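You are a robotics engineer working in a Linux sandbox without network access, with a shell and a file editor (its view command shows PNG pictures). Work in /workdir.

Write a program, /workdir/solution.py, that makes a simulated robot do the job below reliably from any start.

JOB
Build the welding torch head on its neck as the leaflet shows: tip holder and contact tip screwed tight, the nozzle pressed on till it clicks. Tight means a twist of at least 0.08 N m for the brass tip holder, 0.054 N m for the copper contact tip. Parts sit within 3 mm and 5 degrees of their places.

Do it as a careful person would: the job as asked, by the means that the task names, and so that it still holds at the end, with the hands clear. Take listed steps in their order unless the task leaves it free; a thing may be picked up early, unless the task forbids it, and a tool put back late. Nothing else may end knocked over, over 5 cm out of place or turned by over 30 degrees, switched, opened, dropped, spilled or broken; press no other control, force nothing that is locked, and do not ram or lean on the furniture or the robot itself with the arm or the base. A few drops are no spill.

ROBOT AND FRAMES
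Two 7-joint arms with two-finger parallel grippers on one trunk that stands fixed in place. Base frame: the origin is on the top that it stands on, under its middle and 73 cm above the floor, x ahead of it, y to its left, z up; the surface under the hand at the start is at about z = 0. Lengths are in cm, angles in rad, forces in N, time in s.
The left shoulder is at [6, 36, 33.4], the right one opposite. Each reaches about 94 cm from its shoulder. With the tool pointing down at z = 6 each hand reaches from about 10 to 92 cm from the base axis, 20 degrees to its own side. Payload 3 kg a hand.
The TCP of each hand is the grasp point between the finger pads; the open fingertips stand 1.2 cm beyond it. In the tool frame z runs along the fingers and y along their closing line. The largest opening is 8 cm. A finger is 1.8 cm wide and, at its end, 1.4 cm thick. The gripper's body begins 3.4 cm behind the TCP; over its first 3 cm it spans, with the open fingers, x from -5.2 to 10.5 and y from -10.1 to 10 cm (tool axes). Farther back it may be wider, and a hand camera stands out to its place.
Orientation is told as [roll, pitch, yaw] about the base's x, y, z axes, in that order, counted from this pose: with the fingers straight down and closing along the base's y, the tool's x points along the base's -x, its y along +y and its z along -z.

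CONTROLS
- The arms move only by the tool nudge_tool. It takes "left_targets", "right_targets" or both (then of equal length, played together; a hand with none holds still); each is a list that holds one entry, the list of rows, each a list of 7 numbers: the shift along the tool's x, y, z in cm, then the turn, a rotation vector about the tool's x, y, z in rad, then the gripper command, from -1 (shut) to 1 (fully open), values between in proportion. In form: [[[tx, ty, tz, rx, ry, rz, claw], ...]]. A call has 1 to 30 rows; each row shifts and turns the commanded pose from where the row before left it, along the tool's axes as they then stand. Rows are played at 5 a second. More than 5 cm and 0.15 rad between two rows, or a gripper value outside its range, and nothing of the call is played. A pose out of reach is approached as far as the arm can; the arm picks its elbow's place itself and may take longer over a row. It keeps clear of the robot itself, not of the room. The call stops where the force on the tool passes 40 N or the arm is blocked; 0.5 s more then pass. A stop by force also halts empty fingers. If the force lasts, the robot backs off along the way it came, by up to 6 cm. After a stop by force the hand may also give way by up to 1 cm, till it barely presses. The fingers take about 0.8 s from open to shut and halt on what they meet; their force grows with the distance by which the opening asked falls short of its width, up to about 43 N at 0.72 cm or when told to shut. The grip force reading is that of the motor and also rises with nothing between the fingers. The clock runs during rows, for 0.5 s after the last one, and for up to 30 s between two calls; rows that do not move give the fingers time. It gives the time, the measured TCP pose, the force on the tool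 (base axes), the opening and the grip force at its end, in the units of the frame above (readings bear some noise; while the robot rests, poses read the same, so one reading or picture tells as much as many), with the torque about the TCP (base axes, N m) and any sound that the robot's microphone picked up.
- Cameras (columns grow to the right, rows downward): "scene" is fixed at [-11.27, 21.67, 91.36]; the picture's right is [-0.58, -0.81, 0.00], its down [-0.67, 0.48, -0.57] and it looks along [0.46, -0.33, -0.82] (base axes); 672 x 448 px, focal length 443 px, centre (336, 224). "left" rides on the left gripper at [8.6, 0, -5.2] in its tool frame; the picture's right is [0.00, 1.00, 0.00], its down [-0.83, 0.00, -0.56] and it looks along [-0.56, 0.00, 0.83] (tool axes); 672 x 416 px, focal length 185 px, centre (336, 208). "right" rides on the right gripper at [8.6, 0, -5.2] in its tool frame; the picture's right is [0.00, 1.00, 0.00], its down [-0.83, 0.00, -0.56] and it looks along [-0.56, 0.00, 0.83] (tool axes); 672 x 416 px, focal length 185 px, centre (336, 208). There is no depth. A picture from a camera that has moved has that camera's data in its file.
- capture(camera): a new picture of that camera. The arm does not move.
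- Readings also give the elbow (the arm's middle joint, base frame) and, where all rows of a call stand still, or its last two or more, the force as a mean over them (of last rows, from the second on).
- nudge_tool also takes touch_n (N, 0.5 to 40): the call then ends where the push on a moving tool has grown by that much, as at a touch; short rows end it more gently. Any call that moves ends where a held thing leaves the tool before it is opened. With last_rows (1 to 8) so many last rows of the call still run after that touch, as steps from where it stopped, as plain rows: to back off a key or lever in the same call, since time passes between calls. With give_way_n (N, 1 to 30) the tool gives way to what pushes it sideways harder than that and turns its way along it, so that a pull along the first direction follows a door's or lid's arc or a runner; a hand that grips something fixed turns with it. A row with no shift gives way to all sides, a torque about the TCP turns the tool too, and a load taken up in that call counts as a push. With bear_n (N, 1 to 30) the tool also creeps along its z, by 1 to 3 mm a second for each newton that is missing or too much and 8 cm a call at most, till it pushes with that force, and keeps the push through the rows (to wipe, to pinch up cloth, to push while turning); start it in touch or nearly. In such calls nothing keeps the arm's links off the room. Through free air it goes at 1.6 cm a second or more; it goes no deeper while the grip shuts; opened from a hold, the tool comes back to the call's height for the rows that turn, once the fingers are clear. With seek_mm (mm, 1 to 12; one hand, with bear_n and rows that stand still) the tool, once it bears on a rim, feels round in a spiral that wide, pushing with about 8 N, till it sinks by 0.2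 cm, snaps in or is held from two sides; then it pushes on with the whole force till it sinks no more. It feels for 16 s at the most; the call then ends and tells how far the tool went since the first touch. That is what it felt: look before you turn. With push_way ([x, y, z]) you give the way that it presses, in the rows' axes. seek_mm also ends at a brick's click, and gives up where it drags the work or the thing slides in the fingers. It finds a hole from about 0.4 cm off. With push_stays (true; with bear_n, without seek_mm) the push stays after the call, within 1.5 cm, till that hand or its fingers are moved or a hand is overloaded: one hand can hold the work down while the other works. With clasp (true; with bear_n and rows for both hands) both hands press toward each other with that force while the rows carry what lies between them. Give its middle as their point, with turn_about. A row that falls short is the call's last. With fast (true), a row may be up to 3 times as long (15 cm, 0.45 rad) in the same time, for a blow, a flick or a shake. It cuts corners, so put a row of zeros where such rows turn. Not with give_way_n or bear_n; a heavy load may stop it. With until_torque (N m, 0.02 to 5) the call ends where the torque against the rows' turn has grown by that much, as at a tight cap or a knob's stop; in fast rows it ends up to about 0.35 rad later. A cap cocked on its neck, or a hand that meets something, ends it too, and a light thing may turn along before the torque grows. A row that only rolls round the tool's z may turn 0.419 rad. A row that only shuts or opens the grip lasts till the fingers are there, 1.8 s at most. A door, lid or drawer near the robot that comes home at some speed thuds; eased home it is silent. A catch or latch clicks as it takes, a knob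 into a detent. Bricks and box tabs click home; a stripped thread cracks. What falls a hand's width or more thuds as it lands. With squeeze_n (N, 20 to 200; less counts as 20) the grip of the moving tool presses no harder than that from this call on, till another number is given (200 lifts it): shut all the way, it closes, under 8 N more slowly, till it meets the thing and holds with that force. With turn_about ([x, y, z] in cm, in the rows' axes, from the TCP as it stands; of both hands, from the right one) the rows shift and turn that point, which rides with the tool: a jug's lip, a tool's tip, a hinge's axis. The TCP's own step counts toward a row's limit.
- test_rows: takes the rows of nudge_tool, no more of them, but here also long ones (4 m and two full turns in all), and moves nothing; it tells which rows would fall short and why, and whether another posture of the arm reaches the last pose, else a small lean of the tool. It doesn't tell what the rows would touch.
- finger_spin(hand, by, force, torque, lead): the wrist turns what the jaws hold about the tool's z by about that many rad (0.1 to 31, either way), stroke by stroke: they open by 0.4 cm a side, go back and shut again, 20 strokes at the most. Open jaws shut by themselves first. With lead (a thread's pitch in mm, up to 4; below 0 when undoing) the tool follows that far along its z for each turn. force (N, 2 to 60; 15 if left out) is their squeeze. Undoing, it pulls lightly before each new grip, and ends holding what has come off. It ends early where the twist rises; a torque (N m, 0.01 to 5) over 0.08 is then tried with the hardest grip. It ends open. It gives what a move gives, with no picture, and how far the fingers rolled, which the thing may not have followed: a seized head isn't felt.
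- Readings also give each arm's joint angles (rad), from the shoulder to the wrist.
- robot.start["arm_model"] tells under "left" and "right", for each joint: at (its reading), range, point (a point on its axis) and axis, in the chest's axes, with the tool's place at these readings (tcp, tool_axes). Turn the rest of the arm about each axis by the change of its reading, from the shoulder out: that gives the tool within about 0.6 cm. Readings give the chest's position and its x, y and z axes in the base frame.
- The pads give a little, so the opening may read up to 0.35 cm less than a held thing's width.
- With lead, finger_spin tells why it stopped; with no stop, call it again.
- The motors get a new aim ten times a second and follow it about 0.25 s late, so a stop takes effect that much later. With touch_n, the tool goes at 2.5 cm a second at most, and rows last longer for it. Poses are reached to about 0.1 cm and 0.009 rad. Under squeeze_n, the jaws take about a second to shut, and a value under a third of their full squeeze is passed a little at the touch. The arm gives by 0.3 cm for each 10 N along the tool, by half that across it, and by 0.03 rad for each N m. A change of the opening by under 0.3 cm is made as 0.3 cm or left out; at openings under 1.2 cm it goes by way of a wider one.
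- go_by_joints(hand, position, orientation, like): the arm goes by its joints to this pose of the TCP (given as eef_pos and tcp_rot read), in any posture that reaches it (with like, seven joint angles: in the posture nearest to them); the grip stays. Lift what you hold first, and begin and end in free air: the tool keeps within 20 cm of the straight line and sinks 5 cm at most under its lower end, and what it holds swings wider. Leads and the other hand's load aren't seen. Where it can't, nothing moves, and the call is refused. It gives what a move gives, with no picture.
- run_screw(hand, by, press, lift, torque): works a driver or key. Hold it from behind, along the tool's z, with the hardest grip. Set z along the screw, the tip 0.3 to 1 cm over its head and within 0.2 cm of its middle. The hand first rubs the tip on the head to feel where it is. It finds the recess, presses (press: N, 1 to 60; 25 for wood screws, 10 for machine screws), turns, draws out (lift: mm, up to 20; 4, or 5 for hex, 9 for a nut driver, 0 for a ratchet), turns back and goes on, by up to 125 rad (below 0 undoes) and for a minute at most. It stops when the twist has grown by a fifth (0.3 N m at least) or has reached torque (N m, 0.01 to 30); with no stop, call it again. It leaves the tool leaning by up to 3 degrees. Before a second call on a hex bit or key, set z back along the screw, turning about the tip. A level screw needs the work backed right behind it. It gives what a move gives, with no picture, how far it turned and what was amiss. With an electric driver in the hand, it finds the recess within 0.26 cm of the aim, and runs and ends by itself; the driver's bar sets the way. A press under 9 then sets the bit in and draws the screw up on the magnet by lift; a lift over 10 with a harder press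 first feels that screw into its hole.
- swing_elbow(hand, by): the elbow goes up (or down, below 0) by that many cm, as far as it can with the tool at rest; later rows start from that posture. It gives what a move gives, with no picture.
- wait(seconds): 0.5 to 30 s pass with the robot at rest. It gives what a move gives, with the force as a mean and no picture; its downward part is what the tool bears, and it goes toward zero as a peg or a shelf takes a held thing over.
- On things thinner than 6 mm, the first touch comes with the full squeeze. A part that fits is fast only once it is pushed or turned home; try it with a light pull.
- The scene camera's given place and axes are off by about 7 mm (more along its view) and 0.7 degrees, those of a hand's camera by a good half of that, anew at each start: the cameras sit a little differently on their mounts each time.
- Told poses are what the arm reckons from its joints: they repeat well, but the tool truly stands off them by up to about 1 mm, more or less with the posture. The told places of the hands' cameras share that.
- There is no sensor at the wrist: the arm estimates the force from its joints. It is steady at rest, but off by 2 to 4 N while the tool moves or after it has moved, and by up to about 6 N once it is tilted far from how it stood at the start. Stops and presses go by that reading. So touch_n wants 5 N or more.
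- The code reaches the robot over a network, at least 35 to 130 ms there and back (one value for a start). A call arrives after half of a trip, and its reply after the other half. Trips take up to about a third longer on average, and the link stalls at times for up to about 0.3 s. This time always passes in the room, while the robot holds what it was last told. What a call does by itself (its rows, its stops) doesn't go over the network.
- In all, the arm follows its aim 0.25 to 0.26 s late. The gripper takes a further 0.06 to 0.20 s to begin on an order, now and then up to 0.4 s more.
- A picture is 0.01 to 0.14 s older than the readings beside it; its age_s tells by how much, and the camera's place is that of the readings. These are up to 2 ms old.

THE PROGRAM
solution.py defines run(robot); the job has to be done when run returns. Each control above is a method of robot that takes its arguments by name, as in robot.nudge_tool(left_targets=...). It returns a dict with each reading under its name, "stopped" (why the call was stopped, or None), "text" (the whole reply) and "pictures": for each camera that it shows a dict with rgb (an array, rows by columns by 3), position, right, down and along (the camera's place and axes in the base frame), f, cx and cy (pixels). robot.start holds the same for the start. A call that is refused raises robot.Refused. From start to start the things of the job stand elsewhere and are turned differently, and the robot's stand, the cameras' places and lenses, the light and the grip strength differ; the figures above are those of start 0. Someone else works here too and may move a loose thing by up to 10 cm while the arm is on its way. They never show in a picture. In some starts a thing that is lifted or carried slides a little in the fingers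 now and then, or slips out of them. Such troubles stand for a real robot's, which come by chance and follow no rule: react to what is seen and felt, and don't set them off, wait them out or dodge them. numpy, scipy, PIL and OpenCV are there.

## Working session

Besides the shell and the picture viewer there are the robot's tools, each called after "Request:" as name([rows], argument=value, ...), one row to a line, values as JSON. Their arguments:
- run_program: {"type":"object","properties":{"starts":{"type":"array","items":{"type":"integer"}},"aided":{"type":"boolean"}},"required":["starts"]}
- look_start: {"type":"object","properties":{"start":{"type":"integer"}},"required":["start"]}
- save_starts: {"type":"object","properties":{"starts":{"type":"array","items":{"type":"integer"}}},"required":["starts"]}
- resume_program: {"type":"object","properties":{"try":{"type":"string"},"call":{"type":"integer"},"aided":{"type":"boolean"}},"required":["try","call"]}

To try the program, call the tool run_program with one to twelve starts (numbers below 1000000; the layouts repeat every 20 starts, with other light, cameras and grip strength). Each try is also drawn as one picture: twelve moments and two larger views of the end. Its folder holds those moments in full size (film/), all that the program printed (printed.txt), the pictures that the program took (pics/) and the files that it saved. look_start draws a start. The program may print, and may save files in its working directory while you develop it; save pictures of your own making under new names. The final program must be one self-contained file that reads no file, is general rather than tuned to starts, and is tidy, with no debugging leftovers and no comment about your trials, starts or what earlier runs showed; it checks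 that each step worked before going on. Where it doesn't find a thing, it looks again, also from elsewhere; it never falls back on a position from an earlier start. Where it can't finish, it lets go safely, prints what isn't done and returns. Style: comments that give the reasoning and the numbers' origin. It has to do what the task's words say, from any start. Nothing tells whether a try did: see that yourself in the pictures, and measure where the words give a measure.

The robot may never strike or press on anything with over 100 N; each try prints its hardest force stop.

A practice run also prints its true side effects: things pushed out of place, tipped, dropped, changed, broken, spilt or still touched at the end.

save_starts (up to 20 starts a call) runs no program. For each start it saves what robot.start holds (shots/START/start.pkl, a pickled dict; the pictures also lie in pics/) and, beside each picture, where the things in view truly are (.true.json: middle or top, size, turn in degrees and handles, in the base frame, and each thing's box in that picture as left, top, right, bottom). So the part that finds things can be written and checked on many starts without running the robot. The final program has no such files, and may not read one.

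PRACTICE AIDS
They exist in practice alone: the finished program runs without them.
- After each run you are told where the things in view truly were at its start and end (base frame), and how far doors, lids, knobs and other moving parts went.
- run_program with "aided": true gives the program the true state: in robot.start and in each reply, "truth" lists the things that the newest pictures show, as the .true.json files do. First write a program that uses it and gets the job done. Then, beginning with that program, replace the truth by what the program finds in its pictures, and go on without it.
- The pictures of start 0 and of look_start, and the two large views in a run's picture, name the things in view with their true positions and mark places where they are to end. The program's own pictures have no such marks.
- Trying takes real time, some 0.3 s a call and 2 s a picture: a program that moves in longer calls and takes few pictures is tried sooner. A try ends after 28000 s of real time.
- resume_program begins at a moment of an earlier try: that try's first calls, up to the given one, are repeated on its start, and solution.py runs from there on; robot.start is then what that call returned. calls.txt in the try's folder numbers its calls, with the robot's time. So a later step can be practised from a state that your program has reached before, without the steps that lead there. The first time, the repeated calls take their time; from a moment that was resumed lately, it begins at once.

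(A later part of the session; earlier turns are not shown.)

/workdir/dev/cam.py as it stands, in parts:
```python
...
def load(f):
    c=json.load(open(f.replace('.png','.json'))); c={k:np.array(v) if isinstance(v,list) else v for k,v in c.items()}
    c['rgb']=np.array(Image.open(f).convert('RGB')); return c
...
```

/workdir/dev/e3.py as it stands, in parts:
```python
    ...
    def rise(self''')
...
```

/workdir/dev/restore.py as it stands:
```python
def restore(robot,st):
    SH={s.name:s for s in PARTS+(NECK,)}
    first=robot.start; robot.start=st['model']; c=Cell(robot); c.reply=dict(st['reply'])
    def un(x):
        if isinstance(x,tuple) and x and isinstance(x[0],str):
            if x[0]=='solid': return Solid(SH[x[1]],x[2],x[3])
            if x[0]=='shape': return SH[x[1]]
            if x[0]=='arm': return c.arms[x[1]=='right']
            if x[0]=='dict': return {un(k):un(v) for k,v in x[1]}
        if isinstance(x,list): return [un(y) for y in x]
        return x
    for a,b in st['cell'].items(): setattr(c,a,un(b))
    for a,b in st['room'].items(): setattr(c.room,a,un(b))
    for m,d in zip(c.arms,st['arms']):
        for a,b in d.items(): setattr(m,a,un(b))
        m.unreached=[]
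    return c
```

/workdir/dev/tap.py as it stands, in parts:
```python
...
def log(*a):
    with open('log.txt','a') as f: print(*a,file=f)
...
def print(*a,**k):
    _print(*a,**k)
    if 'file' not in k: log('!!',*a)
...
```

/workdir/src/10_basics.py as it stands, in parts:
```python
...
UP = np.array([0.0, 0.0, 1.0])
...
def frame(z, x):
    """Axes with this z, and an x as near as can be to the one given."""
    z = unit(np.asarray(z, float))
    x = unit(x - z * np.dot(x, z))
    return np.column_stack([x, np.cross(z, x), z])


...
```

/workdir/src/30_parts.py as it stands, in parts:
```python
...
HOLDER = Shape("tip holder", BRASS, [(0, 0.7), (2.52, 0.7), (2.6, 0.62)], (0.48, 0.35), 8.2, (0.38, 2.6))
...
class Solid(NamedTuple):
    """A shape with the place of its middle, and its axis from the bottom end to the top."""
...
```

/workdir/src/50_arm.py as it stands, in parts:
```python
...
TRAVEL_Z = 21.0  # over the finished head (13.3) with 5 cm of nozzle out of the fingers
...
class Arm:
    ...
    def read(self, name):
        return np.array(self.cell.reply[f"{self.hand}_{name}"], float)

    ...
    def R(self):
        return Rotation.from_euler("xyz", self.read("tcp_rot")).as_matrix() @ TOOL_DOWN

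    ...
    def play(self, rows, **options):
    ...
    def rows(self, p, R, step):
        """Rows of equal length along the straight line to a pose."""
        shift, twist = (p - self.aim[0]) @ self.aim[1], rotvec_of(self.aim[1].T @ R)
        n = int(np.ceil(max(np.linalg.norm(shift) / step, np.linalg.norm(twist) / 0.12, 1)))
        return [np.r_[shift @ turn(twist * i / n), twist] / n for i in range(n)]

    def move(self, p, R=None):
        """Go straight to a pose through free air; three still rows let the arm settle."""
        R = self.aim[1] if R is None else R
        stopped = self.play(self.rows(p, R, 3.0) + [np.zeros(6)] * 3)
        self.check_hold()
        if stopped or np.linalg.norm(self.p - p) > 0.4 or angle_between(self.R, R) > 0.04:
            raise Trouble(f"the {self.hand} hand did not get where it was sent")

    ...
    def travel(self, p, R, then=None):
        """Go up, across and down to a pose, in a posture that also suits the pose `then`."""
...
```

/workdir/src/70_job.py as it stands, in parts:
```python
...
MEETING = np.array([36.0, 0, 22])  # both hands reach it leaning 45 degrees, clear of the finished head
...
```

```bash
cd /workdir && cat src/20_camera.py; cat dev/around.sh dev/brief.sh dev/mkres.py dev/tap.py; nproc
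```

```text
# ---------------------------------------------------------------- cameras

# The hand camera as built, in the tool frame (from the robot's description).
CAMERA_AT = np.array([8.63, 0.0, -5.18])
CAMERA_AXES = frame([-0.5618, 0.0, 0.8273], np.array([0.0, 1.0, 0.0]))


def mounted(error):
    """Place and axes of a hand camera in the tool frame, given how it sits off on its mount."""
    return CAMERA_AT + CAMERA_AXES @ error[:3], CAMERA_AXES @ turn(error[3:6])


def sample(image, pixels):
    """An image's values between pixel centres, which lie at half-integer places."""
    grid = (pixels.reshape(-1, pixels.shape[-2], 2) - 0.5).astype(np.float32)
    found = cv2.remap(image, grid, None, cv2.INTER_LINEAR, borderMode=cv2.BORDER_REPLICATE)
    return found.reshape(pixels.shape[:-1] + image.shape[2:])


def gripper_boxes(opening):
    """The hand as boxes (low and high corners) in the tool frame, after the robot's description
    and pictures of one hand taken by the other. Its own camera sees the first five."""
    w = opening / 2 - 0.05
    return np.array([
        ((-0.9, w, -0.6), (0.9, w + 1.4, 1.2)), ((-0.9, -w - 1.4, -0.6), (0.9, -w, 1.2)),  # fingertips
        ((-1.1, w + 0.2, -3.4), (1.1, w + 2.7, -0.6)), ((-1.1, -w - 2.7, -3.4), (1.1, -w - 0.2, -0.6)),
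        ((-2.1, -10.3, -11), (2.1, 10.3, -3.4)),  # body, which widens toward the wrist
        ((-2.7, -4.5, -11), (2.7, 4.5, -5)), ((-3.2, -4.5, -11), (3.2, 4.5, -7)),
        ((-5.3, -1.7, -8.1), (0, 1.7, -4.3)),  # the box on its back
        ((0, -0.6, -10), (5.5, 0.6, -7.6)), ((5.5, -0.6, -9), (8, 0.6, -6.6)),  # the camera's stalk
        ((7.3, -1.4, -8.5), (10.8, 1.4, -4.7)),  # the camera
        ((-3.3, -10.3, -16), (3.3, 10.3, -10.5)), ((-5.2, -5.2, -30), (5.2, 5.2, -10))])  # wrist


def behind(screen, eye, points):
    """Which points are hidden from the eye by a screen: (place, axes, boxes in that frame)."""
    p, R, boxes = screen
    rays = R.T @ (points - eye).reshape(-1, 3).T + 1e-9
    low, high = np.moveaxis(boxes - (eye - p) @ R, 1, 0)[..., None] / rays
    enter, leave = np.minimum(low, high).max(1), np.maximum(low, high).min(1)
    return np.any((enter < leave) & (enter < 1) & (leave > 0), 0).reshape(points.shape[:-1])


class View:
    """A picture with the place and axes (right, down, along) of its camera, and the screens
    known to stand in it. `gain` turns the bench's colour into a mid grey."""

    def __init__(self, picture, at, axes, screens=(), gain=1.0):
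        self.rgb = (picture["rgb"] * gain).astype(np.float32)
        self.f = picture["f"]
        self.centre = np.array([picture["cx"], picture["cy"]])
        self.at, self.axes, self.screens = at, axes, list(screens)

    def project(self, points):
        local = (points - self.at) @ self.axes
        return local[..., :2] / np.maximum(local[..., 2:], 0.1) * self.f + self.centre

    def inside(self, pixels, margin=2):
        size = np.array(self.rgb.shape[1::-1])
        return np.all((pixels > margin) & (pixels < size - margin), axis=-1)

    def sees(self, points):
        """Which points are in the picture and behind no screen."""
        seen = ((points - self.at) @ self.axes[:, 2] > 1) & self.inside(self.project(points))
        for screen in self.screens:
            seen &= ~behind(screen, self.at, points)
        return seen

    def unscreened(self):
        """The picture's pixels that show no screen."""
        pixels = np.stack(np.meshgrid(*[np.arange(n) + 0.5 for n in self.rgb.shape[1::-1]]), -1)
        rays = np.dstack([(pixels - self.centre) / self.f, np.ones(pixels.shape[:2])]) @ self.axes.T
        return cv2.erode(np.float32(self.sees(self.at + 100 * rays)), np.ones((9, 9)))

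    def normals(self, points, tangents, outward):
        """Picture places of points on an edge, and the edge's normals toward the side `outward`."""
        pixels = self.project(points)
        along = unit(self.project(points + 0.01 * tangents) - pixels + 1e-9)
        normal = along[:, ::-1] * [-1, 1]
        side = np.sum(normal * (self.project(points + 0.01 * outward) - pixels), 1)
        return pixels, normal * np.where(side < 0, -1, 1)[:, None]

    def find_edges(self, pixels, normals, reach, channels, rise):
        """The steepest step within `reach` pixels along each normal, and its steepness.

        `channels` maps colours to the values that matter, `rise` their slopes to the one sought."""
        steps = np.arange(-reach - 2, reach + 2.01, 0.25)
        line = pixels[:, None] + steps[:, None] * normals[:, None]
        aside = (normals[:, ::-1] * [-1, 1])[:, None]
        profile = sum(sample(self.rgb, line + k * aside) for k in (-1, 0, 1)) / 3
        slope = rise(4 * ndimage.gaussian_filter1d(channels(profile), 3, axis=1, order=1))
        liked = slope * (1 - 0.4 * (steps / reach) ** 2)  # of two like steps, the nearer
        peak = (slope >= np.roll(slope, 1, 1)) & (slope > np.roll(slope, -1, 1)) & (np.abs(steps) <= reach)
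        rows, i = np.arange(len(pixels)), np.argmax(np.where(peak, liked, -1e9)[:, 1:-1], 1) + 1
        a, b, c = slope[rows, i - 1], slope[rows, i], slope[rows, i + 1]
        offset = steps[i] + 0.125 * (a - c) / np.minimum(a - 2 * b + c, -1e-6)
        good = peak[rows, i] & self.inside(pixels, reach + 2)
        return pixels + np.where(good, offset, 0)[:, None] * normals, np.where(good, b, 0)


def finger_edges(opening):
    """Sharp edges of the gripper in the tool frame: points, tangents, outward sides, and
    whether the inner side is a black pad. The sizes were measured with a calibrated camera."""
    x, tip, root = 0.822, 1.02, -0.515  # the pad's half width and its two ends
    rows = []
    for side in (1, -1):
        flip, shift = np.array([1, side, 1]), np.array([0, side * opening / 2, 0])
        for a, b, out, n in (((x, 0.1, tip), (x, 0.7, tip), (0, 0, 1), 5),
                             ((-x, 0.05, root), (-x, 0.6, root), (-1, 0, 0), 5),
                             ((x, 0.92, tip), (x, 0.92, root), (0, 1, 0), 12),
                             ((x, 0.785, root), (-x, 0.785, root), (0, 1, 0), 8)):
            a, b = a * flip + shift, b * flip + shift
            rows += [(a + (b - a) * t, b - a, out * flip, True) for t in np.linspace(0.15, 0.85, n)]
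    rows += [((1.677, y, -3.448), (0, 1, 0), (0, 0, 1), False) for y in np.linspace(-7.5, 7.5, 30)]
    return [np.array(column) for column in zip(*rows)]


def calibrate(pictures):
    """How a hand camera sits on its mount, from (picture, opening) pairs of the empty fingers.

    Returns the mount's error and the share of the pads' edges that fit it."""
    # A start from the black pads: their middles give the camera's shift across its view and,
    # by how far apart they look, along it. Only the pads are dark against every background.
    picture, opening = max(pictures, key=lambda pair: pair[1])
    view = View(picture, *mounted(np.zeros(6)))
    greys = [other["rgb"].mean(2) for other, width in pictures if width > opening - 0.2]
    dark = np.all([grey < 0.55 * np.median(grey[240:350]) for grey in greys], 0).astype(np.float32)
    pads = np.array([[0.0, side * (opening / 2 + 0.4), 0.25] for side in (-1, 1)])
    cover = cv2.blur(dark, (21, 43))
    seen = []
    for u, v in view.project(pads).astype(int):
        window = cover[v - 20:v + 21, u - 20:u + 21]
        seen.append(np.argwhere(window >= 0.98 * window.max()).mean(0)[::-1] + [u - 19.5, v - 19.5])
    shift = least_squares(lambda e: (View(picture, *mounted(np.r_[e, 0, 0, 0])).project(pads) - seen).ravel(),
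                          np.zeros(3)).x
    error = np.r_[shift, 0, 0, 0, 0]  # the last is by how much blur moves the pads' edges

    for reach in (6, 4, 2.5, 2):
        found = []
        for picture, opening in pictures:
            points, tangents, outward, pad = finger_edges(opening)
            view = View(picture, *mounted(error))
            pixels, normals = view.normals(points, tangents, outward)
            edges, steep = view.find_edges(pixels, normals, reach, lambda rgb: rgb.mean(2),
                                           lambda slope: np.where(pad[:, None], slope, np.abs(slope)))
            keep = steep > 3
            found.append((picture, points[keep], edges[keep], normals[keep], pad[keep]))

        def misses(e):
            return [np.sum((View(pic, *mounted(e)).project(p) - edge) * n, 1) + e[6] * pad
                    for pic, p, edge, n, pad in found]

        # The mount is stated to be good to some 0.25 cm and 0.005 rad an axis; edges to 0.3 px.
        error = least_squares(lambda e: np.concatenate(misses(e) + [0.3 * e / ([0.5] * 3 + [0.005] * 3 + [0.3])]),
                              error, loss="cauchy", f_scale=0.3, x_scale=[1, 1, 1, 0.1, 0.1, 0.1, 10]).x
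    fitting = sum(np.sum(np.abs(m[f[4]]) < 0.6) for m, f in zip(misses(error), found))
    return error[:6], fitting / (len(pictures) * np.sum(pad))

#!/bin/bash
# around.sh run pattern before after keep(part word)
f=$(ls /workdir/runs/$1*/log.txt | head -1)
grep -B${3:-8} -A${4:-0} -m${6:-9} -E "$2" $f | python3 -c "
import sys,re
keep='$5'
for l in sys.stdin:
    if re.match(r'  = (shows|settle|wide|ways)',l): continue
    l=re.sub(r'(ring|diffuser|holder|tip|nozzle) \[[^]]*\]/[0-9]+ ?',lambda m:m.group(0) if m.group(1)==keep else '',l.rstrip())
    l=l.replace('targets=','n').replace('stopped in row','sir').replace('the force on the tool changed by as mu','touch')
    l=re.sub(r', \[\[.*\) ->',' ->',l)
    print(l[:190])
"
#!/bin/bash
# brief.sh run : the steps, troubles and stops of a run
grep -nE '^>> (surv|set_down|take_off|hand_over)|^!!|REFUSED|passed its limit|blocked|heard|find_on_neck|= locate|went since|choose_grasp' /workdir/runs/$1*/log.txt | sed -E 's/find_on_neck .* -> /on neck /; s/choose_grasp \(, ([a-z]+)@(\[[^]]*\]).* -> \((.*) p\[.*rpy(.*) op.*/\1 \2 \3 \4/; s/(#[0-9]+) nudge (.) .*(stopped in row . \([a-z]* hand\): (.{12})).*went since the first touch:/\1 \2 seek: \4/; s/(#[0-9]+) nudge (.) t [0-9.]+ (\[[^]]*\]).*(heard.*)/\1 \2 \3 \4/' | cut -c1-${2:-150}
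"""mkres.py RUN CALL SCRIPT: solution.py = src + tap + the state after that call + SCRIPT (uses cell, left, right, robot)"""
import sys,glob,base64,zlib,textwrap,os,subprocess
run,call,script=sys.argv[1:4]
f=f'/workdir/runs/{run}/state{call}.pkl'
if not os.path.exists(f): subprocess.run(['python3','/workdir/dev/replay.py',run,call])
s=''.join(open(x).read() for x in sorted(glob.glob('/workdir/src/*.py'))+['/workdir/dev/tap.py','/workdir/dev/restore.py'])
s+='import base64,zlib\n_ST=%r\n'%base64.b64encode(zlib.compress(open(f,'rb').read()))
s+='def _run(robot):\n    cell=restore(robot,_pk.loads(zlib.decompress(base64.b64decode(_ST)))); left,right=cell.arms\n'+textwrap.indent(open(script).read(),'    ')
compile(s,'x','exec'); open('/workdir/solution.py','w').write(s)


# ---- development only: records every call
import pickle as _pk, time as _tm, traceback as _tb
np.set_printoptions(precision=2, suppress=True, linewidth=200)
def log(*a):
    with open('log.txt','a') as f: print(*a,file=f)
_NOTES=[]; _T=[None]
def _f(x):
    if isinstance(x,Solid): return '%s@%s/%s'%(x.shape.name.split()[-1],x.at.round(2),x.axis.round(3))
    if isinstance(x,Grasp): return '%s p%s rpy%s op%.1f c%.2f'%(x.purpose,x.p.round(2),np.degrees(Rotation.from_matrix(x.R@TOOL_DOWN).as_euler('xyz')).round(),x.opening,x.cost)
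    if isinstance(x,Arm): return x.hand
    if isinstance(x,Shape): return x.name
    if isinstance(x,View): return 'v%d'%x.n
    if isinstance(x,(tuple,list)): return '('+', '.join(_f(y) for y in x)+')'
    if isinstance(x,(float,np.floating)): return '%.3f'%x
    if isinstance(x,Cell): return ''
    return str(x).replace('\n','')[:60]
def _plain(x):
    if isinstance(x,Solid): return ('solid',x.shape.name,x.at,x.axis)
    if isinstance(x,View): return ('view',x.n)
    if isinstance(x,(Arm,Cell,Shape,Grasp)): return _f(x)
    if isinstance(x,(tuple,list)): return [_plain(y) for y in x]
    return x
def _wrap(owner,name,args=True,enter=False):
    g=owner if isinstance(owner,dict) else None
    fn=g[name] if g is not None else getattr(owner,name)
    def w(*a,**k):
        if enter: log('>>',name,_f(a) if args else '')
        A=_plain(a); t=_tm.process_time(); r=fn(*a,**k)
        if not enter: log('  =',name,_f(a) if args else '','->',_f(r),'%.1fs'%(_tm.process_time()-t)); _NOTES.append((name,A,_plain(r)))
        return r
    if g is not None: g[name]=w
    else: setattr(owner,name,w)
for _n in _WRAP_FUNCS if '_WRAP_FUNCS' in globals() else ('settle','shows','refit_held','find_on_neck','wide_bore_votes'):
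    if _n in globals(): _wrap(globals(),_n)
for _n in ('choose_grasp',): _wrap(Cell,_n)
for _n in ('survey','measure_neck','inspect','straddle','set_down','hand_over','put_on','screw','press','fit','recover','take_off','park'):
    if hasattr(Cell,_n): _wrap(Cell,_n,enter=True)
_cal=calibrate
def calibrate(p):
    r=_cal(p); log('  = calibrate',r[0].round(3).tolist(),'%.2f'%r[1]); return r
_look=Arm.look; _VIEWS={}
def _lk(s):
    v=_look(s); v.n=len(_T[0].rec); _VIEWS[v.n]=(v.at,v.axes,v.screens,s.gain); return v
Arm.look=_lk
_loc=Room.locate
def _lc(s,views):
    t=_tm.process_time(); _loc(s,views); log('  = locate',*['%s%s'%(x.name.split()[-1],s.loose[x].at.round(1) if x in s.loose else None) for x in PARTS if x not in s.built],'%.0fs'%(_tm.process_time()-t))
Room.locate=_lc
_mn=Cell.measure_neck
def _m(s,a): _mn(s,a); log('  = neck',a.hand,a.neck.at.round(3).tolist())
Cell.measure_neck=_m
class _Tap:
    def __init__(s,r): s._r=r; s.start=r.start; s.Refused=r.Refused; s.rec=[]
    def __getattr__(s,n):
        def f(**k):
            short={a:(b if 'targets' not in a else len(b[0])) for a,b in k.items() if a not in('like','orientation','position','hand','camera','push_way')}
            try: r=getattr(s._r,n)(**k)
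            except s.Refused as e:
                s.rec.append((n,k,('refused',str(e)))); log('#%d'%len(s.rec),n,'REFUSED',np.round(k.get('position',0),1),e); raise
            c=dict(r); c['pictures']={a:dict(b,rgb=cv2.imencode('.png',b['rgb'])[1]) for a,b in r.get('pictures',{}).items()}
            s.rec.append((n,k,c))
            h=k.get('hand') or k.get('camera') or ('left' if 'left_targets' in k else 'right')
            if n=='capture': log('#%d'%len(s.rec),'capture',h,' '.join('%s %s/%s'%(t['name'].split()[-1],t['centre'],t.get('tilt')) for t in r.get('truth',[]) if t['name'].split()[-1] in('ring','holder','diffuser','tip','nozzle')))
            else: log('#%d'%len(s.rec),n[:5],h[0],'t',r['t'],r[h+'_eef_pos'],r[h+'_tcp_rot'],'op',r[h+'_opening'],'F',r[h+'_wrist_force'],*['%s=%s'%(a.replace('left_','').replace('right_','')[:7],b) for a,b in short.items()],(r['stopped'] or '')[:70],*['%s: %s'%(a,b) for a,b in r.items() if not a.startswith(('left','right','chest','text','truth','pict','stop')) and a!='t'])
            return r
        return f
_run=run
def run(robot):
    t=_T[0]=_Tap(robot)
    try: _run(t)
    finally: _pk.dump((robot.start,t.rec),open('rec.pkl','wb')); _pk.dump((_NOTES,_VIEWS),open('notes.pkl','wb'))
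_print=print
def print(*a,**k):
    _print(*a,**k)
    if 'file' not in k: log('!!',*a)
_search=search
def search(g,v,*a,**k):
    r=_search(g,v,*a,**k)
    if len(g)==2 and g[0].shape in (TIP,NOZZLE): log('  = ways',[v_.n for v_ in v],_f(r))
    return r
_grip=Arm.grip
def _g(s,solid): _grip(s,solid); log('  = grip',_f(solid),'held',_f(s.held))
Arm.grip=_g
2
```

```bash
cd /workdir && ls runs | tail -8; for r in 032_start3 032_start9 032_start0; do echo "== $r"; dev/around.sh $r 'left the tool' 12 2 holder 2; done
```

```text
029_start10
030_start10
031_start12
031_start3
032_start0
032_start21
032_start3
032_start9
== 032_start3
#290 nudge r t 619.0 [34.93, 25.88, 4.39] [0.001, 0.0, -1.408] op 3.04 F [-0.7, -0.3, 1.2] n4
#291 nudge r t 622.1 [34.86, 25.88, 1.41] [0.001, 0.0, -1.408] op 3.04 F [-0.1, -0.6, 1.6] n13 touch_n=7.0
#292 capture right holder [35.0, 24.9, 0.7]/90 
#293 nudge r t 623.7 [34.86, 25.88, 1.41] [0.002, 0.0, -1.417] op 3.04 F [-0.2, -0.3, 2.1] n4
#294 nudge r t 625.1 [34.89, 25.87, 1.39] [0.002, 0.0, -1.416] op 1.29 F [-1.2, -0.7, 3.0] n1 squeeze=40
  = grip holder@[35.03 24.96  0.68]/[ 0.15 -0.99  0.  ] held holder@[-0.94  0.    0.73]/[-1. -0. -0.]
#295 nudge r t 627.2 [34.85, 25.82, 21.08] [0.002, 0.0, -1.416] op 0.17 F [-0.6, 0.3, 1.5] n10 sir 9 (right hand): the held thing left the tool; the comma heard: thud
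!! Attempt 4: the tip holder slipped out of the fingers.
>> recover ()
== 032_start9
#120 nudge l t 243.7 [35.6, -15.8, 4.55] [-0.002, 0.346, -0.009] op 2.88 F [-1.8, -1.3, 1.4] n4
#121 nudge l t 246.7 [35.58, -15.84, 1.55] [-0.002, 0.346, -0.009] op 2.88 F [-1.8, 0.7, 0.6] n12 touch_n=7.0
#122 capture left holder [35.6, -15.8, 0.7]/90 
#123 nudge l t 248.4 [35.57, -15.85, 1.56] [-0.002, 0.346, -0.009] op 2.88 F [-1.8, 0.9, 0.6] n4
#124 nudge l t 249.6 [35.58, -15.85, 1.56] [-0.002, 0.346, -0.009] op 1.32 F [-1.6, 0.6, 0.9] n1 squeeze=40
  = grip holder@[ 35.6  -15.85   0.64]/[ 0.98  0.2  -0.  ] held holder@[-0.34  0.    0.85]/[-0.94  0.   -0.34]
#125 nudge l t 250.8 [35.58, -15.77, 10.25] [-0.002, 0.344, -0.007] op 0.0 F [0.7, -0.6, 1.0] n10 sir 4 (left hand): the held thing left the tool; the comman
!! Attempt 1: the tip holder slipped out of the fingers.
>> recover ()
== 032_start0
#123 nudge l t 247.8 [34.6, -14.78, 4.37] [-0.002, -0.003, 1.285] op 3.17 F [-0.1, -0.7, 0.2] n4
#124 nudge l t 250.8 [34.63, -14.81, 1.36] [-0.002, -0.003, 1.285] op 3.17 F [0.7, -1.1, 0.0] n12 touch_n=7.0
#125 capture left holder [34.9, -13.9, 0.7]/90 
#126 nudge l t 252.5 [34.64, -14.82, 1.36] [-0.002, -0.003, 1.285] op 3.17 F [0.6, -1.1, -0.1] n4
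#127 nudge l t 253.7 [34.63, -14.81, 1.35] [-0.002, -0.003, 1.276] op 1.3 F [0.7, -1.2, -0.2] n1 squeeze=40
  = grip holder@[ 34.91 -13.91   0.66]/[ 0.29  0.96 -0.  ] held holder@[-0.95  0.    0.7 ]/[-1. -0.  0.]
#128 nudge l t 256.4 [34.61, -14.79, 21.01] [-0.002, -0.002, 1.276] op 1.3 F [0.4, 0.5, -1.5] n10
>> hand_over (, left)
#129 go_by l t 258.2 [31.27, -10.73, 17.3] [0.005, -0.117, 1.813] op 0.0 F [0.8, -0.5, -0.9] stopped (left hand): the held thing left the tool; the commanded pose  heard: thud
!! Attempt 1: the tip holder slipped out of the fingers.
>> recover ()
--
#204 nudge l t 425.7 [25.88, -0.99, 4.36] [0.0, 0.0, 1.569] op 3.0 F [-0.1, 1.1, -1.1] n4
#205 nudge l t 428.7 [25.92, -1.02, 1.39] [0.0, 0.0, 1.569] op 3.0 F [-0.1, 0.1, 0.0] n12 touch_n=7.0
#206 capture left holder [25.9, -0.1, 0.7]/90 
#207 nudge l t 430.4 [25.92, -1.02, 1.39] [0.0, 0.0, 1.583] op 3.0 F [0.1, -0.2, -0.6] n4
#208 nudge l t 431.6 [25.92, -1.02, 1.37] [0.0, 0.0, 1.583] op 1.3 F [0.2, -0.2, -0.4] n1 squeeze=40
  = grip holder@[25.93 -0.03  0.62]/[-0.01  1.   -0.  ] held holder@[-0.99 -0.    0.77]/[-1. -0.  0.]
#209 nudge l t 434.2 [25.95, -0.95, 21.02] [0.0, 0.0, 1.583] op 1.3 F [0.2, -0.4, -1.9] n10
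>> hand_over (, left)
#210 go_by l t 437.8 [36.43, -4.27, 17.17] [-0.005, -0.461, -2.51] op 0.0 F [-0.2, -0.9, -1.0] stopped (left hand): the held thing left the tool; the commanded pose  heard: thud
!! Attempt 2: the tip holder slipped out of the fingers.
>> recover ()
```

```bash
cd /workdir && grep -c REFUSED <(sed -n '1,/^#126 /p' runs/032_start0/log.txt); sed -n '120,130p' runs/032_start0/calls.txt | cut -c1-140
cat > dev/s1.py <<'EOF'
def tr(tag):
    r=robot.capture(camera='left'); t=[t for t in r['truth'] if t['name'].endswith('holder') and 'tip' in t['name']]
    for t in t: log('   ',tag,t['name'],((np.array(t['centre'])-left.p)@left.R).round(2),t.get('tilt'),left.opening,left.read('finger_force'))
left.claw=-1.0
left.play([np.zeros(6)],squeeze_n=SQ)
tr('gripped')
for k in range(3):
    cell.reply=robot.wait(seconds=3); tr('waited')
for k in range(4):
    left.play(left.rows(left.aim[0]+1*UP,left.aim[1],1.0)); tr('lifted')
    cell.reply=robot.wait(seconds=3); tr('waited')
EOF
sed 's/SQ/40/' dev/s1.py > dev/s1a.py; python3 dev/mkres.py 032_start0 126 dev/s1a.py
```

```text
0
120 243.7 s nudge_tool
121 246.1 s nudge_tool
122 246.2 s capture
123 247.8 s nudge_tool
124 250.8 s nudge_tool
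125 250.9 s capture
126 252.5 s nudge_tool
127 253.7 s nudge_tool
128 256.4 s nudge_tool
129 258.2 s go_by_joints
130 259.2 s nudge_tool
saved 126 call no. 126
```

Request:
resume_program(try="032_start0", call=126, aided=true)

```text
start 0: the program ran to its end; ended at 284 s after 24 calls; force stops 0; side effects: torch holder is still touched; picture: runs/033_start0/film.png
truly, at the start (base frame, cm): insulator ring middle [27.8, 2.9, 0.6], turned -118.0 degrees; gas diffuser middle [12.9, -3.3, 1.1], turned -131.0 degrees; brass tip holder middle [34.9, -13.9, 0.7], turned 74.0 degrees; copper contact tip middle [39.4, -22.5, 0.5], turned 16.0 degrees; gas nozzle middle [28.4, -23.5, 1.2], turned 87.0 degrees; torch head leaflet middle [55.4, -0.9, 13.3], turned -89.0 degrees; power board leaflet middle [62.4, -60.0, 13.3], turned -90.0 degrees; board relay middle [42.5, -42.9, 2.1], turned 0.0 degrees; striped capacitor middle [42.0, -36.5, 3.5], turned -90.0 degrees; board relay middle [35.5, -42.9, 2.1], turned 0.0 degrees; striped capacitor middle [35.0, -36.5, 3.5], turned 0.0 degrees; pink parts pad middle [35.0, -39.5, 0.6], turned -90.0 degrees; ring choke middle [28.0, -42.9, 2.6], turned 0.0 degrees; striped capacitor middle [28.0, -36.5, 3.5], turned 180.0 degrees
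truly, at the end (base frame, cm): insulator ring middle [37.0, -8.0, 7.6], turned -146.0 degrees; gas diffuser middle [12.9, -3.3, 1.1], turned -131.0 degrees; brass tip holder middle [34.9, -13.9, 4.7], turned -4.0 degrees; copper contact tip middle [39.4, -22.5, 0.5], turned 16.0 degrees; gas nozzle middle [28.4, -23.5, 1.2], turned 87.0 degrees; contact tip rack middle [26.0, -14.5, 0.6], turned -90.0 degrees; striped capacitor middle [35.0, -36.5, 3.5], turned 0.0 degrees; striped capacitor middle [28.0, -36.5, 3.5], turned 180.0 degrees; striped capacitor middle [42.0, -36.5, 3.5], turned -90.0 degrees; torch head leaflet middle [55.4, -0.9, 13.3], turned -89.0 degrees; pink parts pad middle [35.0, -39.5, 0.6], turned -90.0 degrees; board relay middle [35.5, -42.9, 2.1], turned 0.0 degrees; ring choke middle [28.0, -42.9, 2.6], turned 0.0 degrees; board relay middle [42.5, -42.9, 2.1], turned 0.0 degrees; power board leaflet middle [62.4, -60.0, 13.3], turned -90.0 degrees
```

```bash
cd /workdir && cut -c1-170 runs/033_start0/log.txt | grep -v '^#'; python3 - <<'EOF'
import pickle
s,rec=pickle.load(open('/workdir/runs/033_start0/rec.pkl','rb'))
print([t for t in rec[1][2]['truth']][:3])
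EOF
```

```text
    gripped brass tip holder [-0.96  0.01  0.65] 90 1.3 43.1
    waited brass tip holder [-0.96  0.01  0.65] 90 1.3 43.1
    waited brass tip holder [-0.96  0.01  0.65] 90 1.3 42.9
    waited brass tip holder [-0.96  0.01  0.65] 90 1.3 44.0
    lifted brass tip holder [-0.92 -0.01  0.68] 90 1.3 43.1
    waited brass tip holder [-0.93 -0.02  0.68] 90 1.3 43.1
    lifted brass tip holder [-0.89  0.02  0.64] 90 1.3 43.5
    waited brass tip holder [-0.91  0.02  0.62] 90 1.3 43.4
    lifted brass tip holder [-0.94 -0.03  0.59] 90 1.3 43.0
    waited brass tip holder [-0.94 -0.01  0.6 ] 90 1.3 43.1
    lifted brass tip holder [-0.91 -0.01  0.65] 90 1.3 43.1
    waited brass tip holder [-0.92 -0.02  0.63] 90 1.3 43.0
[{'name': 'insulator ring', 'centre': [37.0, -8.0, 7.6], 'size': [2.0, 1.9, 1.2], 'yaw': -146.0, 'tilt': 0, 'foot_top_z': [7.0, 8.2]}, {'name': 'gas diffuser', 'centre': [12.9, -3.3, 1.1], 'size': [2.0, 1.9, 2.2], 'yaw': -131.0, 'tilt': 0, 'foot_top_z': [0.0, 2.2]}, {'name': 'brass tip holder', 'centre': [34.9, -13.9, 0.7], 'size': [1.4, 1.4, 2.6], 'yaw': -10.0, 'tilt': 90, 'foot_top_z': [0.0, 1.4]}]
```

```bash
cd /workdir && cat > dev/s1.py <<'EOF'
def tr(tag):
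    r=robot.capture(camera='left'); t=[t for t in r['truth'] if t['name'].endswith('holder') and 'tip' in t['name']]
    for t in t: log('   ',tag,t['name'],t['centre'],((np.array(t['centre'])-left.p)@left.R).round(2),t.get('tilt'),left.opening,left.read('finger_force'))
left.claw=-1.0
left.play([np.zeros(6)],squeeze_n=SQ)
left.held=Solid(HOLDER,np.array([-0.95,0,0.7]),np.array([-1.,0,0]))
cell.room.loose.pop(HOLDER,None)
try:
    left.rise(TRAVEL_Z)
    left.travel(MEETING, frame([0, -1, -1], np.array([0, 1, -1.0])))
except Trouble as e: log('   ',e)
tr('end')
EOF
sed 's/SQ/25/' dev/s1.py > dev/s1a.py; python3 dev/mkres.py 032_start0 126 dev/s1a.py
```

```text
(no output)
```

Request:
resume_program(try="032_start0", call=126, aided=true)

```text
start 0: the program ran to its end; ended at 263 s after 5 calls; force stops 0; side effects: torch holder is still touched; picture: runs/034_start0/film.png
truly, at the start (base frame, cm): insulator ring middle [27.8, 2.9, 0.6], turned -118.0 degrees; gas diffuser middle [12.9, -3.3, 1.1], turned -131.0 degrees; brass tip holder middle [34.9, -13.9, 0.7], turned 74.0 degrees; copper contact tip middle [39.4, -22.5, 0.5], turned 16.0 degrees; gas nozzle middle [28.4, -23.5, 1.2], turned 87.0 degrees; torch head leaflet middle [55.4, -0.9, 13.3], turned -89.0 degrees; power board leaflet middle [62.4, -60.0, 13.3], turned -90.0 degrees; board relay middle [42.5, -42.9, 2.1], turned 0.0 degrees; striped capacitor middle [42.0, -36.5, 3.5], turned -90.0 degrees; board relay middle [35.5, -42.9, 2.1], turned 0.0 degrees; striped capacitor middle [35.0, -36.5, 3.5], turned 0.0 degrees; pink parts pad middle [35.0, -39.5, 0.6], turned -90.0 degrees; ring choke middle [28.0, -42.9, 2.6], turned 0.0 degrees; striped capacitor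 middle [28.0, -36.5, 3.5], turned 180.0 degrees
truly, at the end (base frame, cm): insulator ring middle [37.0, -8.0, 7.6], turned -146.0 degrees; gas diffuser middle [12.9, -3.3, 1.1], turned -131.0 degrees; brass tip holder middle [36.0, -1.2, 22.2], turned 90.0 degrees; copper contact tip middle [39.4, -22.5, 0.5], turned 16.0 degrees; gas nozzle middle [28.4, -23.5, 1.2], turned 87.0 degrees; torch head leaflet middle [55.4, -0.9, 13.3], turned -89.0 degrees; contact tip rack middle [26.0, -14.5, 0.6], turned -90.0 degrees; power board leaflet middle [62.4, -60.0, 13.3], turned -90.0 degrees; striped capacitor middle [35.0, -36.5, 3.5], turned 0.0 degrees; striped capacitor middle [42.0, -36.5, 3.5], turned -90.0 degrees; striped capacitor middle [28.0, -36.5, 3.5], turned 180.0 degrees; board relay middle [42.5, -42.9, 2.1], turned 0.0 degrees; board relay middle [35.5, -42.9, 2.1], turned 0.0 degrees; pink parts pad middle [35.0, -39.5, 0.6], turned -90.0 degrees
```

```bash
cd /workdir && cut -c1-190 runs/034_start0/log.txt
```

```text
#1 nudge l t 254.1 [34.63, -14.83, 1.35] [-0.002, -0.003, 1.278] op 1.3 F [0.7, -1.0, 0.0] targets=1 squeeze=25 
#2 nudge l t 256.7 [34.67, -14.79, 21.01] [-0.002, -0.002, 1.278] op 1.3 F [0.3, -1.0, -1.8] targets=10 
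#3 go_by l t 261.0 [36.01, -0.01, 22.02] [0.0, -0.784, -1.576] op 1.3 F [-0.7, -1.4, -3.3] 
#4 nudge l t 262.4 [36.01, -0.02, 22.01] [0.0, -0.784, -1.576] op 1.3 F [-0.7, -1.5, -3.0] targets=4 
#5 capture left ring [37.0, -8.0, 7.6]/0 diffuser [12.9, -3.3, 1.1]/0 holder [36.0, -1.2, 22.2]/45 tip [39.4, -22.5, 0.5]/90 nozzle [28.4, -23.5, 1.2]/90
    end brass tip holder [36.0, -1.2, 22.2] [-0.97 -0.    0.7 ] 45 1.3 22.7
```

```bash
cd /workdir && cat > dev/s1.py <<'EOF'
def tr(tag):
    r=robot.capture(camera='left'); t=[t for t in r['truth'] if t['name'].endswith('holder') and 'tip' in t['name']]
    for t in t: log('   ',tag,t['name'],t['centre'],((np.array(t['centre'])-left.p)@left.R).round(2),t.get('tilt'),left.opening,left.read('finger_force'))
left.claw=-1.0
left.play([np.zeros(6)],squeeze_n=SQ)
left.held=Solid(HOLDER,np.array([-0.95,0,0.7]),np.array([-1.,0,0]))
cell.room.loose.pop(HOLDER,None)
p0,R0=left.p,left.R
try:
  for k in range(5):
    left.rise(TRAVEL_Z)
    left.travel(MEETING, frame([0, -1, -1], np.array([0, 1, -1.0])))
    tr('meet')
    left.travel(p0+4*UP,R0)
    tr('back')
except Trouble as e: log('   ',e)
tr('end')
EOF
sed 's/SQ/25/' dev/s1.py > dev/s1a.py; python3 dev/mkres.py 032_start0 126 dev/s1a.py
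```

```text
(no output)
```

Request:
resume_program(try="032_start0", call=126, aided=true)

```text
start 0: the program ran to its end; ended at 282 s after 14 calls; force stops 0; side effects: none; picture: runs/035_start0/film.png
truly, at the start (base frame, cm): insulator ring middle [27.8, 2.9, 0.6], turned -118.0 degrees; gas diffuser middle [12.9, -3.3, 1.1], turned -131.0 degrees; brass tip holder middle [34.9, -13.9, 0.7], turned 74.0 degrees; copper contact tip middle [39.4, -22.5, 0.5], turned 16.0 degrees; gas nozzle middle [28.4, -23.5, 1.2], turned 87.0 degrees; torch head leaflet middle [55.4, -0.9, 13.3], turned -89.0 degrees; power board leaflet middle [62.4, -60.0, 13.3], turned -90.0 degrees; board relay middle [42.5, -42.9, 2.1], turned 0.0 degrees; striped capacitor middle [42.0, -36.5, 3.5], turned -90.0 degrees; board relay middle [35.5, -42.9, 2.1], turned 0.0 degrees; striped capacitor middle [35.0, -36.5, 3.5], turned 0.0 degrees; pink parts pad middle [35.0, -39.5, 0.6], turned -90.0 degrees; ring choke middle [28.0, -42.9, 2.6], turned 0.0 degrees; striped capacitor middle [28.0, -36.5, 3.5], turned 180.0 degrees
truly, at the end (base frame, cm): insulator ring middle [37.0, -8.0, 7.6], turned -146.0 degrees; gas diffuser middle [12.9, -3.3, 1.1], turned -131.0 degrees; brass tip holder middle [34.5, -20.4, 0.8], turned 155.0 degrees; copper contact tip middle [39.4, -22.5, 0.5], turned 16.0 degrees; gas nozzle middle [28.4, -23.5, 1.2], turned 87.0 degrees; contact tip rack middle [26.0, -14.5, 0.6], turned -90.0 degrees; torch head leaflet middle [55.4, -0.9, 13.3], turned -89.0 degrees; striped capacitor middle [35.0, -36.5, 3.5], turned 0.0 degrees; striped capacitor middle [28.0, -36.5, 3.5], turned 180.0 degrees; striped capacitor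 middle [42.0, -36.5, 3.5], turned -90.0 degrees; power board leaflet middle [62.4, -60.0, 13.3], turned -90.0 degrees; pink parts pad middle [35.0, -39.5, 0.6], turned -90.0 degrees; board relay middle [35.5, -42.9, 2.1], turned 0.0 degrees; ring choke middle [28.0, -42.9, 2.6], turned 0.0 degrees; board relay middle [42.5, -42.9, 2.1], turned 0.0 degrees
```

```bash
cd /workdir && grep -E '^    |left the' runs/035_start0/log.txt | cut -c1-190;  sed 's/SQ/39/' dev/s1.py > dev/s1a.py; python3 dev/mkres.py 032_start0 126 dev/s1a.py
```

```text
    meet brass tip holder [36.0, -1.2, 22.2] [-0.95  0.01  0.69] 45 1.3 23.1
    back brass tip holder [34.9, -13.9, 4.7] [-0.94  0.02  0.63] 90 1.3 22.1
    meet brass tip holder [36.0, -1.2, 22.1] [-0.95  0.01  0.75] 49 1.3 21.9
#13 go_by l t 281.8 [34.53, -14.79, 20.87] [-0.002, -0.002, 1.29] op 0.0 F [0.2, -1.3, -1.2] stopped (left hand): the held thing left the tool; the commanded pose  heard: thud
    the tip holder slipped out of the fingers
    end brass tip holder [34.5, -20.5, 1.1] [ 5.53 -1.51 19.76] 70 0.0 33.4
```

Request:
resume_program(try="032_start0", call=126, aided=true)

```text
start 0: the program ran to its end; ended at 320 s after 32 calls; force stops 0; side effects: none; picture: runs/036_start0/film.png
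truly, at the start (base frame, cm): insulator ring middle [27.8, 2.9, 0.6], turned -118.0 degrees; gas diffuser middle [12.9, -3.3, 1.1], turned -131.0 degrees; brass tip holder middle [34.9, -13.9, 0.7], turned 74.0 degrees; copper contact tip middle [39.4, -22.5, 0.5], turned 16.0 degrees; gas nozzle middle [28.4, -23.5, 1.2], turned 87.0 degrees; torch head leaflet middle [55.4, -0.9, 13.3], turned -89.0 degrees; power board leaflet middle [62.4, -60.0, 13.3], turned -90.0 degrees; board relay middle [42.5, -42.9, 2.1], turned 0.0 degrees; striped capacitor middle [42.0, -36.5, 3.5], turned -90.0 degrees; board relay middle [35.5, -42.9, 2.1], turned 0.0 degrees; striped capacitor middle [35.0, -36.5, 3.5], turned 0.0 degrees; pink parts pad middle [35.0, -39.5, 0.6], turned -90.0 degrees; ring choke middle [28.0, -42.9, 2.6], turned 0.0 degrees; striped capacitor middle [28.0, -36.5, 3.5], turned 180.0 degrees
truly, at the end (base frame, cm): insulator ring middle [37.0, -8.0, 7.6], turned -146.0 degrees; gas diffuser middle [12.9, -3.3, 1.1], turned -131.0 degrees; brass tip holder middle [40.0, 5.3, 0.8], turned 6.0 degrees; copper contact tip middle [39.4, -22.5, 0.5], turned 16.0 degrees; gas nozzle middle [28.4, -23.5, 1.2], turned 87.0 degrees; torch head leaflet middle [55.4, -0.9, 13.3], turned -89.0 degrees; contact tip rack middle [26.0, -14.5, 0.6], turned -90.0 degrees; power board leaflet middle [62.4, -60.0, 13.3], turned -90.0 degrees; striped capacitor middle [35.0, -36.5, 3.5], turned 0.0 degrees; striped capacitor middle [28.0, -36.5, 3.5], turned 180.0 degrees; striped capacitor middle [42.0, -36.5, 3.5], turned -90.0 degrees; pink parts pad middle [35.0, -39.5, 0.6], turned -90.0 degrees; board relay middle [42.5, -42.9, 2.1], turned 0.0 degrees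; board relay middle [35.5, -42.9, 2.1], turned 0.0 degrees; ring choke middle [28.0, -42.9, 2.6], turned 0.0 degrees
```

```bash
cd /workdir && grep -E '^    |left the' runs/036_start0/log.txt | cut -c1-190
```

```text
    meet brass tip holder [36.0, -1.2, 22.2] [-0.94 -0.04  0.7 ] 46 1.3 43.1
    back brass tip holder [34.9, -14.0, 4.7] [-0.91 -0.06  0.68] 90 1.27 42.9
    meet brass tip holder [36.0, -1.2, 22.1] [-0.91  0.01  0.77] 48 1.27 43.4
    back brass tip holder [34.9, -13.9, 4.6] [-0.96 -0.02  0.73] 93 1.27 43.0
    meet brass tip holder [36.0, -1.3, 22.1] [-0.98  0.02  0.83] 51 1.27 43.6
    back brass tip holder [34.8, -14.0, 4.5] [-0.87  0.03  0.81] 96 1.27 42.5
    meet brass tip holder [36.0, -1.4, 22.0] [-0.96  0.02  0.95] 55 1.27 42.6
    back brass tip holder [34.8, -13.9, 4.4] [-0.88  0.04  0.94] 100 1.27 43.1
#31 go_by l t 319.4 [35.0, -3.07, 21.06] [0.005, -0.695, -2.023] op 0.0 F [-0.8, -1.7, -2.0] stopped (left hand): the held thing left the tool; the commanded pose  heard: thud
    the tip holder slipped out of the fingers
    end brass tip holder [39.9, 5.4, 0.7] [20.53  0.66  9.39] 91 0.0 33.1
```

```bash
cd /workdir && cat > dev/t18.py <<'EOF'
import sys,glob,pickle,numpy as np
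from scipy.spatial.transform import Rotation
np.set_printoptions(precision=2,suppress=True)
TD=np.diag([-1.,1,-1])
for run in sys.argv[1:]:
    f=glob.glob(f'/workdir/runs/{run}*/rec.pkl')[0]
    s,rec=pickle.load(open(f,'rb')); last=s; print('==',run); prev={}
    out={}
    for i,(n,k,r) in enumerate(rec):
        if isinstance(r,tuple): continue
        if 'left_eef_pos' in r: last=r
        if n!='capture': continue
        for h in('left','right'):
            p=np.array(last[h+'_eef_pos']); R=Rotation.from_euler('xyz',last[h+'_tcp_rot']).as_matrix()@TD
            for t in r.get('truth',[]):
                nm=t['name'].split()[-1]
                if nm not in('ring','holder','diffuser','tip','nozzle') or t['name']=='torch holder': continue
                l=(np.array(t['centre'])-p)@R
                if np.linalg.norm(l)<3.5 and abs(l[1])<0.4 and last[h+'_opening']<{'ring':3.7,'holder':3.3,'diffuser':3.7,'tip':2.9,'nozzle':4.3}[nm]:
                    held=last[h+'_finger_force']>10
                    out.setdefault(nm,[]).append('%d%s%s(%.2f %.2f|%s)'%(i+1,h[0],'*' if held else '',l[0],l[2],t['tilt']))
    for nm,v in out.items(): print(nm,' '.join(v))
EOF
python3 dev/t18.py 032_start0 032_start3 032_start9 032_start21 031_start3 031_start12 028_start10 028_start3
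```

```text
== 032_start0
ring 86l(-0.03 0.82|0) 92l*(-0.09 0.81|0)
holder 125l(-0.95 0.66|90) 206l(-0.92 0.69|90)
== 032_start3
ring 86l(-0.05 0.76|0) 92l*(-0.02 0.65|0)
holder 129r(-0.84 0.69|90) 191r(-0.84 0.66|90) 284r(-0.85 0.67|90) 292r(-0.99 0.71|90)
== 032_start9
ring 84l(0.03 0.82|0) 89l*(-0.00 0.77|0)
holder 122l(-0.31 0.79|90)
== 032_start21
ring 91r(0.09 0.77|0) 97r*(0.06 0.72|0)
holder 177r(0.78 0.70|90) 206r(-0.83 0.64|90) 212r*(-0.83 0.66|45) 218r*(-0.83 0.66|45) 220r*(-0.83 0.66|45) 222r*(-0.83 0.66|45) 224r*(-0.83 0.66|45) 233l*(0.00 1.47|1)
diffuser 282r(-0.11 0.94|0) 287r*(-0.04 0.91|0)
tip 319r(-0.93 0.82|90) 325r*(-0.97 0.81|45) 331r*(-0.97 0.81|45) 333r*(-0.96 0.81|45) 335r*(-0.97 0.81|45) 337r*(-0.98 0.82|45) 346l*(0.00 1.39|2)
nozzle 396l(-1.80 0.16|90) 402l*(-1.84 0.12|45) 408l*(-1.84 0.12|45) 410l*(-1.84 0.12|45) 412l*(-1.83 0.11|45) 414l*(-1.84 0.12|45) 423r*(-0.11 1.10|0)
== 031_start3
ring 162l(-0.11 0.79|0) 168l*(0.03 0.80|0)
holder 206r(-0.89 0.64|90) 214r(-0.96 0.64|90) 220r*(-0.93 0.63|45) 226r*(-0.93 0.62|45) 228r*(-0.93 0.62|45) 230r*(-0.93 0.62|45) 232r*(-0.93 0.62|45) 241l*(0.03 1.34|1)
diffuser 286l(-0.08 0.88|0) 292l*(0.04 0.84|0)
tip 329r(-0.88 0.82|90) 335r*(-1.00 1.11|61)
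== 031_start12
tip 91l(-0.11 0.95|90) 405r(-1.01 0.83|90) 411r*(-1.00 0.84|45) 417r*(-1.01 0.85|45) 419r*(-1.01 0.85|45) 421r*(-1.01 0.85|45) 423r*(-1.02 0.85|45) 432l*(0.05 1.24|1)
ring 121r(0.02 0.81|0) 127r*(0.02 0.81|0)
holder 224l(-0.07 0.67|90) 258r(-0.84 0.72|90) 264r*(-0.91 0.68|45) 270r*(-0.84 0.73|45) 272r*(-0.84 0.73|45) 274r*(-0.84 0.73|45) 276r*(-0.84 0.73|45) 285l*(0.01 1.43|1)
diffuser 363l(0.01 0.97|0) 369l*(0.00 0.94|0)
nozzle 482l(-1.89 0.17|90) 488l*(-1.85 0.15|45) 494l*(-1.85 0.15|45) 496l*(-1.85 0.15|45) 498l*(-1.85 0.15|45) 500l*(-1.86 0.16|45) 509r*(0.01 1.01|1)
== 028_start10
ring 84l(-0.09 0.77|0) 90l*(-0.10 0.73|0)
holder 119r(-0.94 0.66|90) 125r*(-0.90 0.64|45) 131r*(-0.89 0.65|45) 133r*(-0.90 0.66|45) 135l(0.00 1.21|45) 135r*(-0.90 0.66|45) 144l*(0.10 1.17|1)
diffuser 189r(0.03 0.94|0) 195r*(0.01 0.98|0)
tip 268l(-0.79 0.88|90) 276l(-1.08 0.84|90) 315r(-0.78 0.85|90) 322r*(-0.73 0.81|45) 328r*(-0.74 0.80|45) 330r*(-0.74 0.80|45) 332r*(-0.80 0.80|45) 341l*(0.13 1.31|0)
== 028_start3
ring 108l(-0.07 0.75|0) 114l*(0.05 0.73|0)
holder 167r(0.08 0.63|90) 193r(-1.01 0.70|90) 199r*(-0.88 0.68|45) 205r*(-0.88 0.68|45) 207r*(-0.88 0.68|45) 209r*(-0.87 0.67|45) 218l*(0.11 1.22|0)
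diffuser 262l(-0.05 0.89|0) 268l*(0.04 0.87|0)
tip 296l(-0.88 0.89|90) 302l*(-0.86 0.86|45) 308l*(-0.86 0.86|45) 310l*(-0.86 0.86|45) 312l*(-0.82 0.80|45) 321r*(0.20 1.53|1)
```

```bash
cd /workdir && cat > dev/s1.py <<'EOF'
def tr(tag):
    r=robot.capture(camera=arm.hand); t=[t for t in r['truth'] if t['name'].endswith('holder') and 'tip' in t['name']]
    for t in t: log('   ',tag,t['name'],t['centre'],((np.array(t['centre'])-arm.p)@arm.R).round(2),t.get('tilt'),arm.opening,arm.read('finger_force'))
arm=HAND
arm.move(arm.p+DX*arm.R[:,0]+DZ*arm.R[:,2])
arm.claw=-1.0
arm.play([np.zeros(6)],squeeze_n=SQ)
tr('grip')
arm.held=Solid(HOLDER,np.array([-0.95-DX,0,0.7]),np.array([-1.,0,0]))
cell.room.loose.pop(HOLDER,None)
p0,R0=arm.p,arm.R
try:
  for k in range(5):
    arm.rise(TRAVEL_Z)
    arm.travel(MEETING, frame([0, -arm.side, -1], np.array([0, arm.side, -1.0])))
    tr('meet')
    arm.travel(p0+4*UP,R0)
    tr('back')
except Trouble as e: log('   ',e)
tr('end')
EOF
sed 's/SQ/25/;s/HAND/left/;s/DX/(-0.9)/g;s/DZ/0/' dev/s1.py > dev/s1a.py; python3 dev/mkres.py 032_start0 126 dev/s1a.py
```

```text
(no output)
```

Request:
resume_program(try="032_start0", call=126, aided=true)

```text
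start 0: the program ran to its end; ended at 267 s after 9 calls; force stops 0; side effects: none; picture: runs/037_start0/film.png
truly, at the start (base frame, cm): insulator ring middle [27.8, 2.9, 0.6], turned -118.0 degrees; gas diffuser middle [12.9, -3.3, 1.1], turned -131.0 degrees; brass tip holder middle [34.9, -13.9, 0.7], turned 74.0 degrees; copper contact tip middle [39.4, -22.5, 0.5], turned 16.0 degrees; gas nozzle middle [28.4, -23.5, 1.2], turned 87.0 degrees; torch head leaflet middle [55.4, -0.9, 13.3], turned -89.0 degrees; power board leaflet middle [62.4, -60.0, 13.3], turned -90.0 degrees; board relay middle [42.5, -42.9, 2.1], turned 0.0 degrees; striped capacitor middle [42.0, -36.5, 3.5], turned -90.0 degrees; board relay middle [35.5, -42.9, 2.1], turned 0.0 degrees; striped capacitor middle [35.0, -36.5, 3.5], turned 0.0 degrees; pink parts pad middle [35.0, -39.5, 0.6], turned -90.0 degrees; ring choke middle [28.0, -42.9, 2.6], turned 0.0 degrees; striped capacitor middle [28.0, -36.5, 3.5], turned 180.0 degrees
truly, at the end (base frame, cm): insulator ring middle [37.0, -8.0, 7.6], turned -146.0 degrees; gas diffuser middle [12.9, -3.3, 1.1], turned -131.0 degrees; brass tip holder middle [31.8, -3.3, 1.4], turned 69.0 degrees; copper contact tip middle [39.4, -22.5, 0.5], turned 16.0 degrees; gas nozzle middle [28.4, -23.5, 1.2], turned 87.0 degrees; contact tip rack middle [26.0, -14.5, 0.6], turned -90.0 degrees; striped capacitor middle [35.0, -36.5, 3.5], turned 0.0 degrees; striped capacitor middle [28.0, -36.5, 3.5], turned 180.0 degrees; torch head leaflet middle [55.4, -0.9, 13.3], turned -89.0 degrees; striped capacitor middle [42.0, -36.5, 3.5], turned -90.0 degrees; power board leaflet middle [62.4, -60.0, 13.3], turned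 -90.0 degrees; pink parts pad middle [35.0, -39.5, 0.6], turned -90.0 degrees; ring choke middle [28.0, -42.9, 2.6], turned 0.0 degrees; board relay middle [35.5, -42.9, 2.1], turned 0.0 degrees; board relay middle [42.5, -42.9, 2.1], turned 0.0 degrees
```

```bash
cd /workdir && grep -E '^    |left the' runs/037_start0/log.txt | cut -c1-190
```

```text
    grip brass tip holder [34.9, -13.9, 0.7] [-0.01  0.06  0.68] 90 1.32 23.3
    meet brass tip holder [36.0, -0.6, 21.4] [-0.03 -0.03  0.83] 48 1.3 22.4
#8 go_by l t 266.8 [31.9, -13.03, 16.59] [-0.016, -0.159, 1.878] op 0.0 F [0.5, -0.3, 0.4] stopped (left hand): the held thing left the tool; the commanded pose  heard: thud
    the tip holder slipped out of the fingers
    end brass tip holder [31.9, -3.4, 1.6] [-6.69 -2.65 16.3 ] 173 0.0 32.8
```

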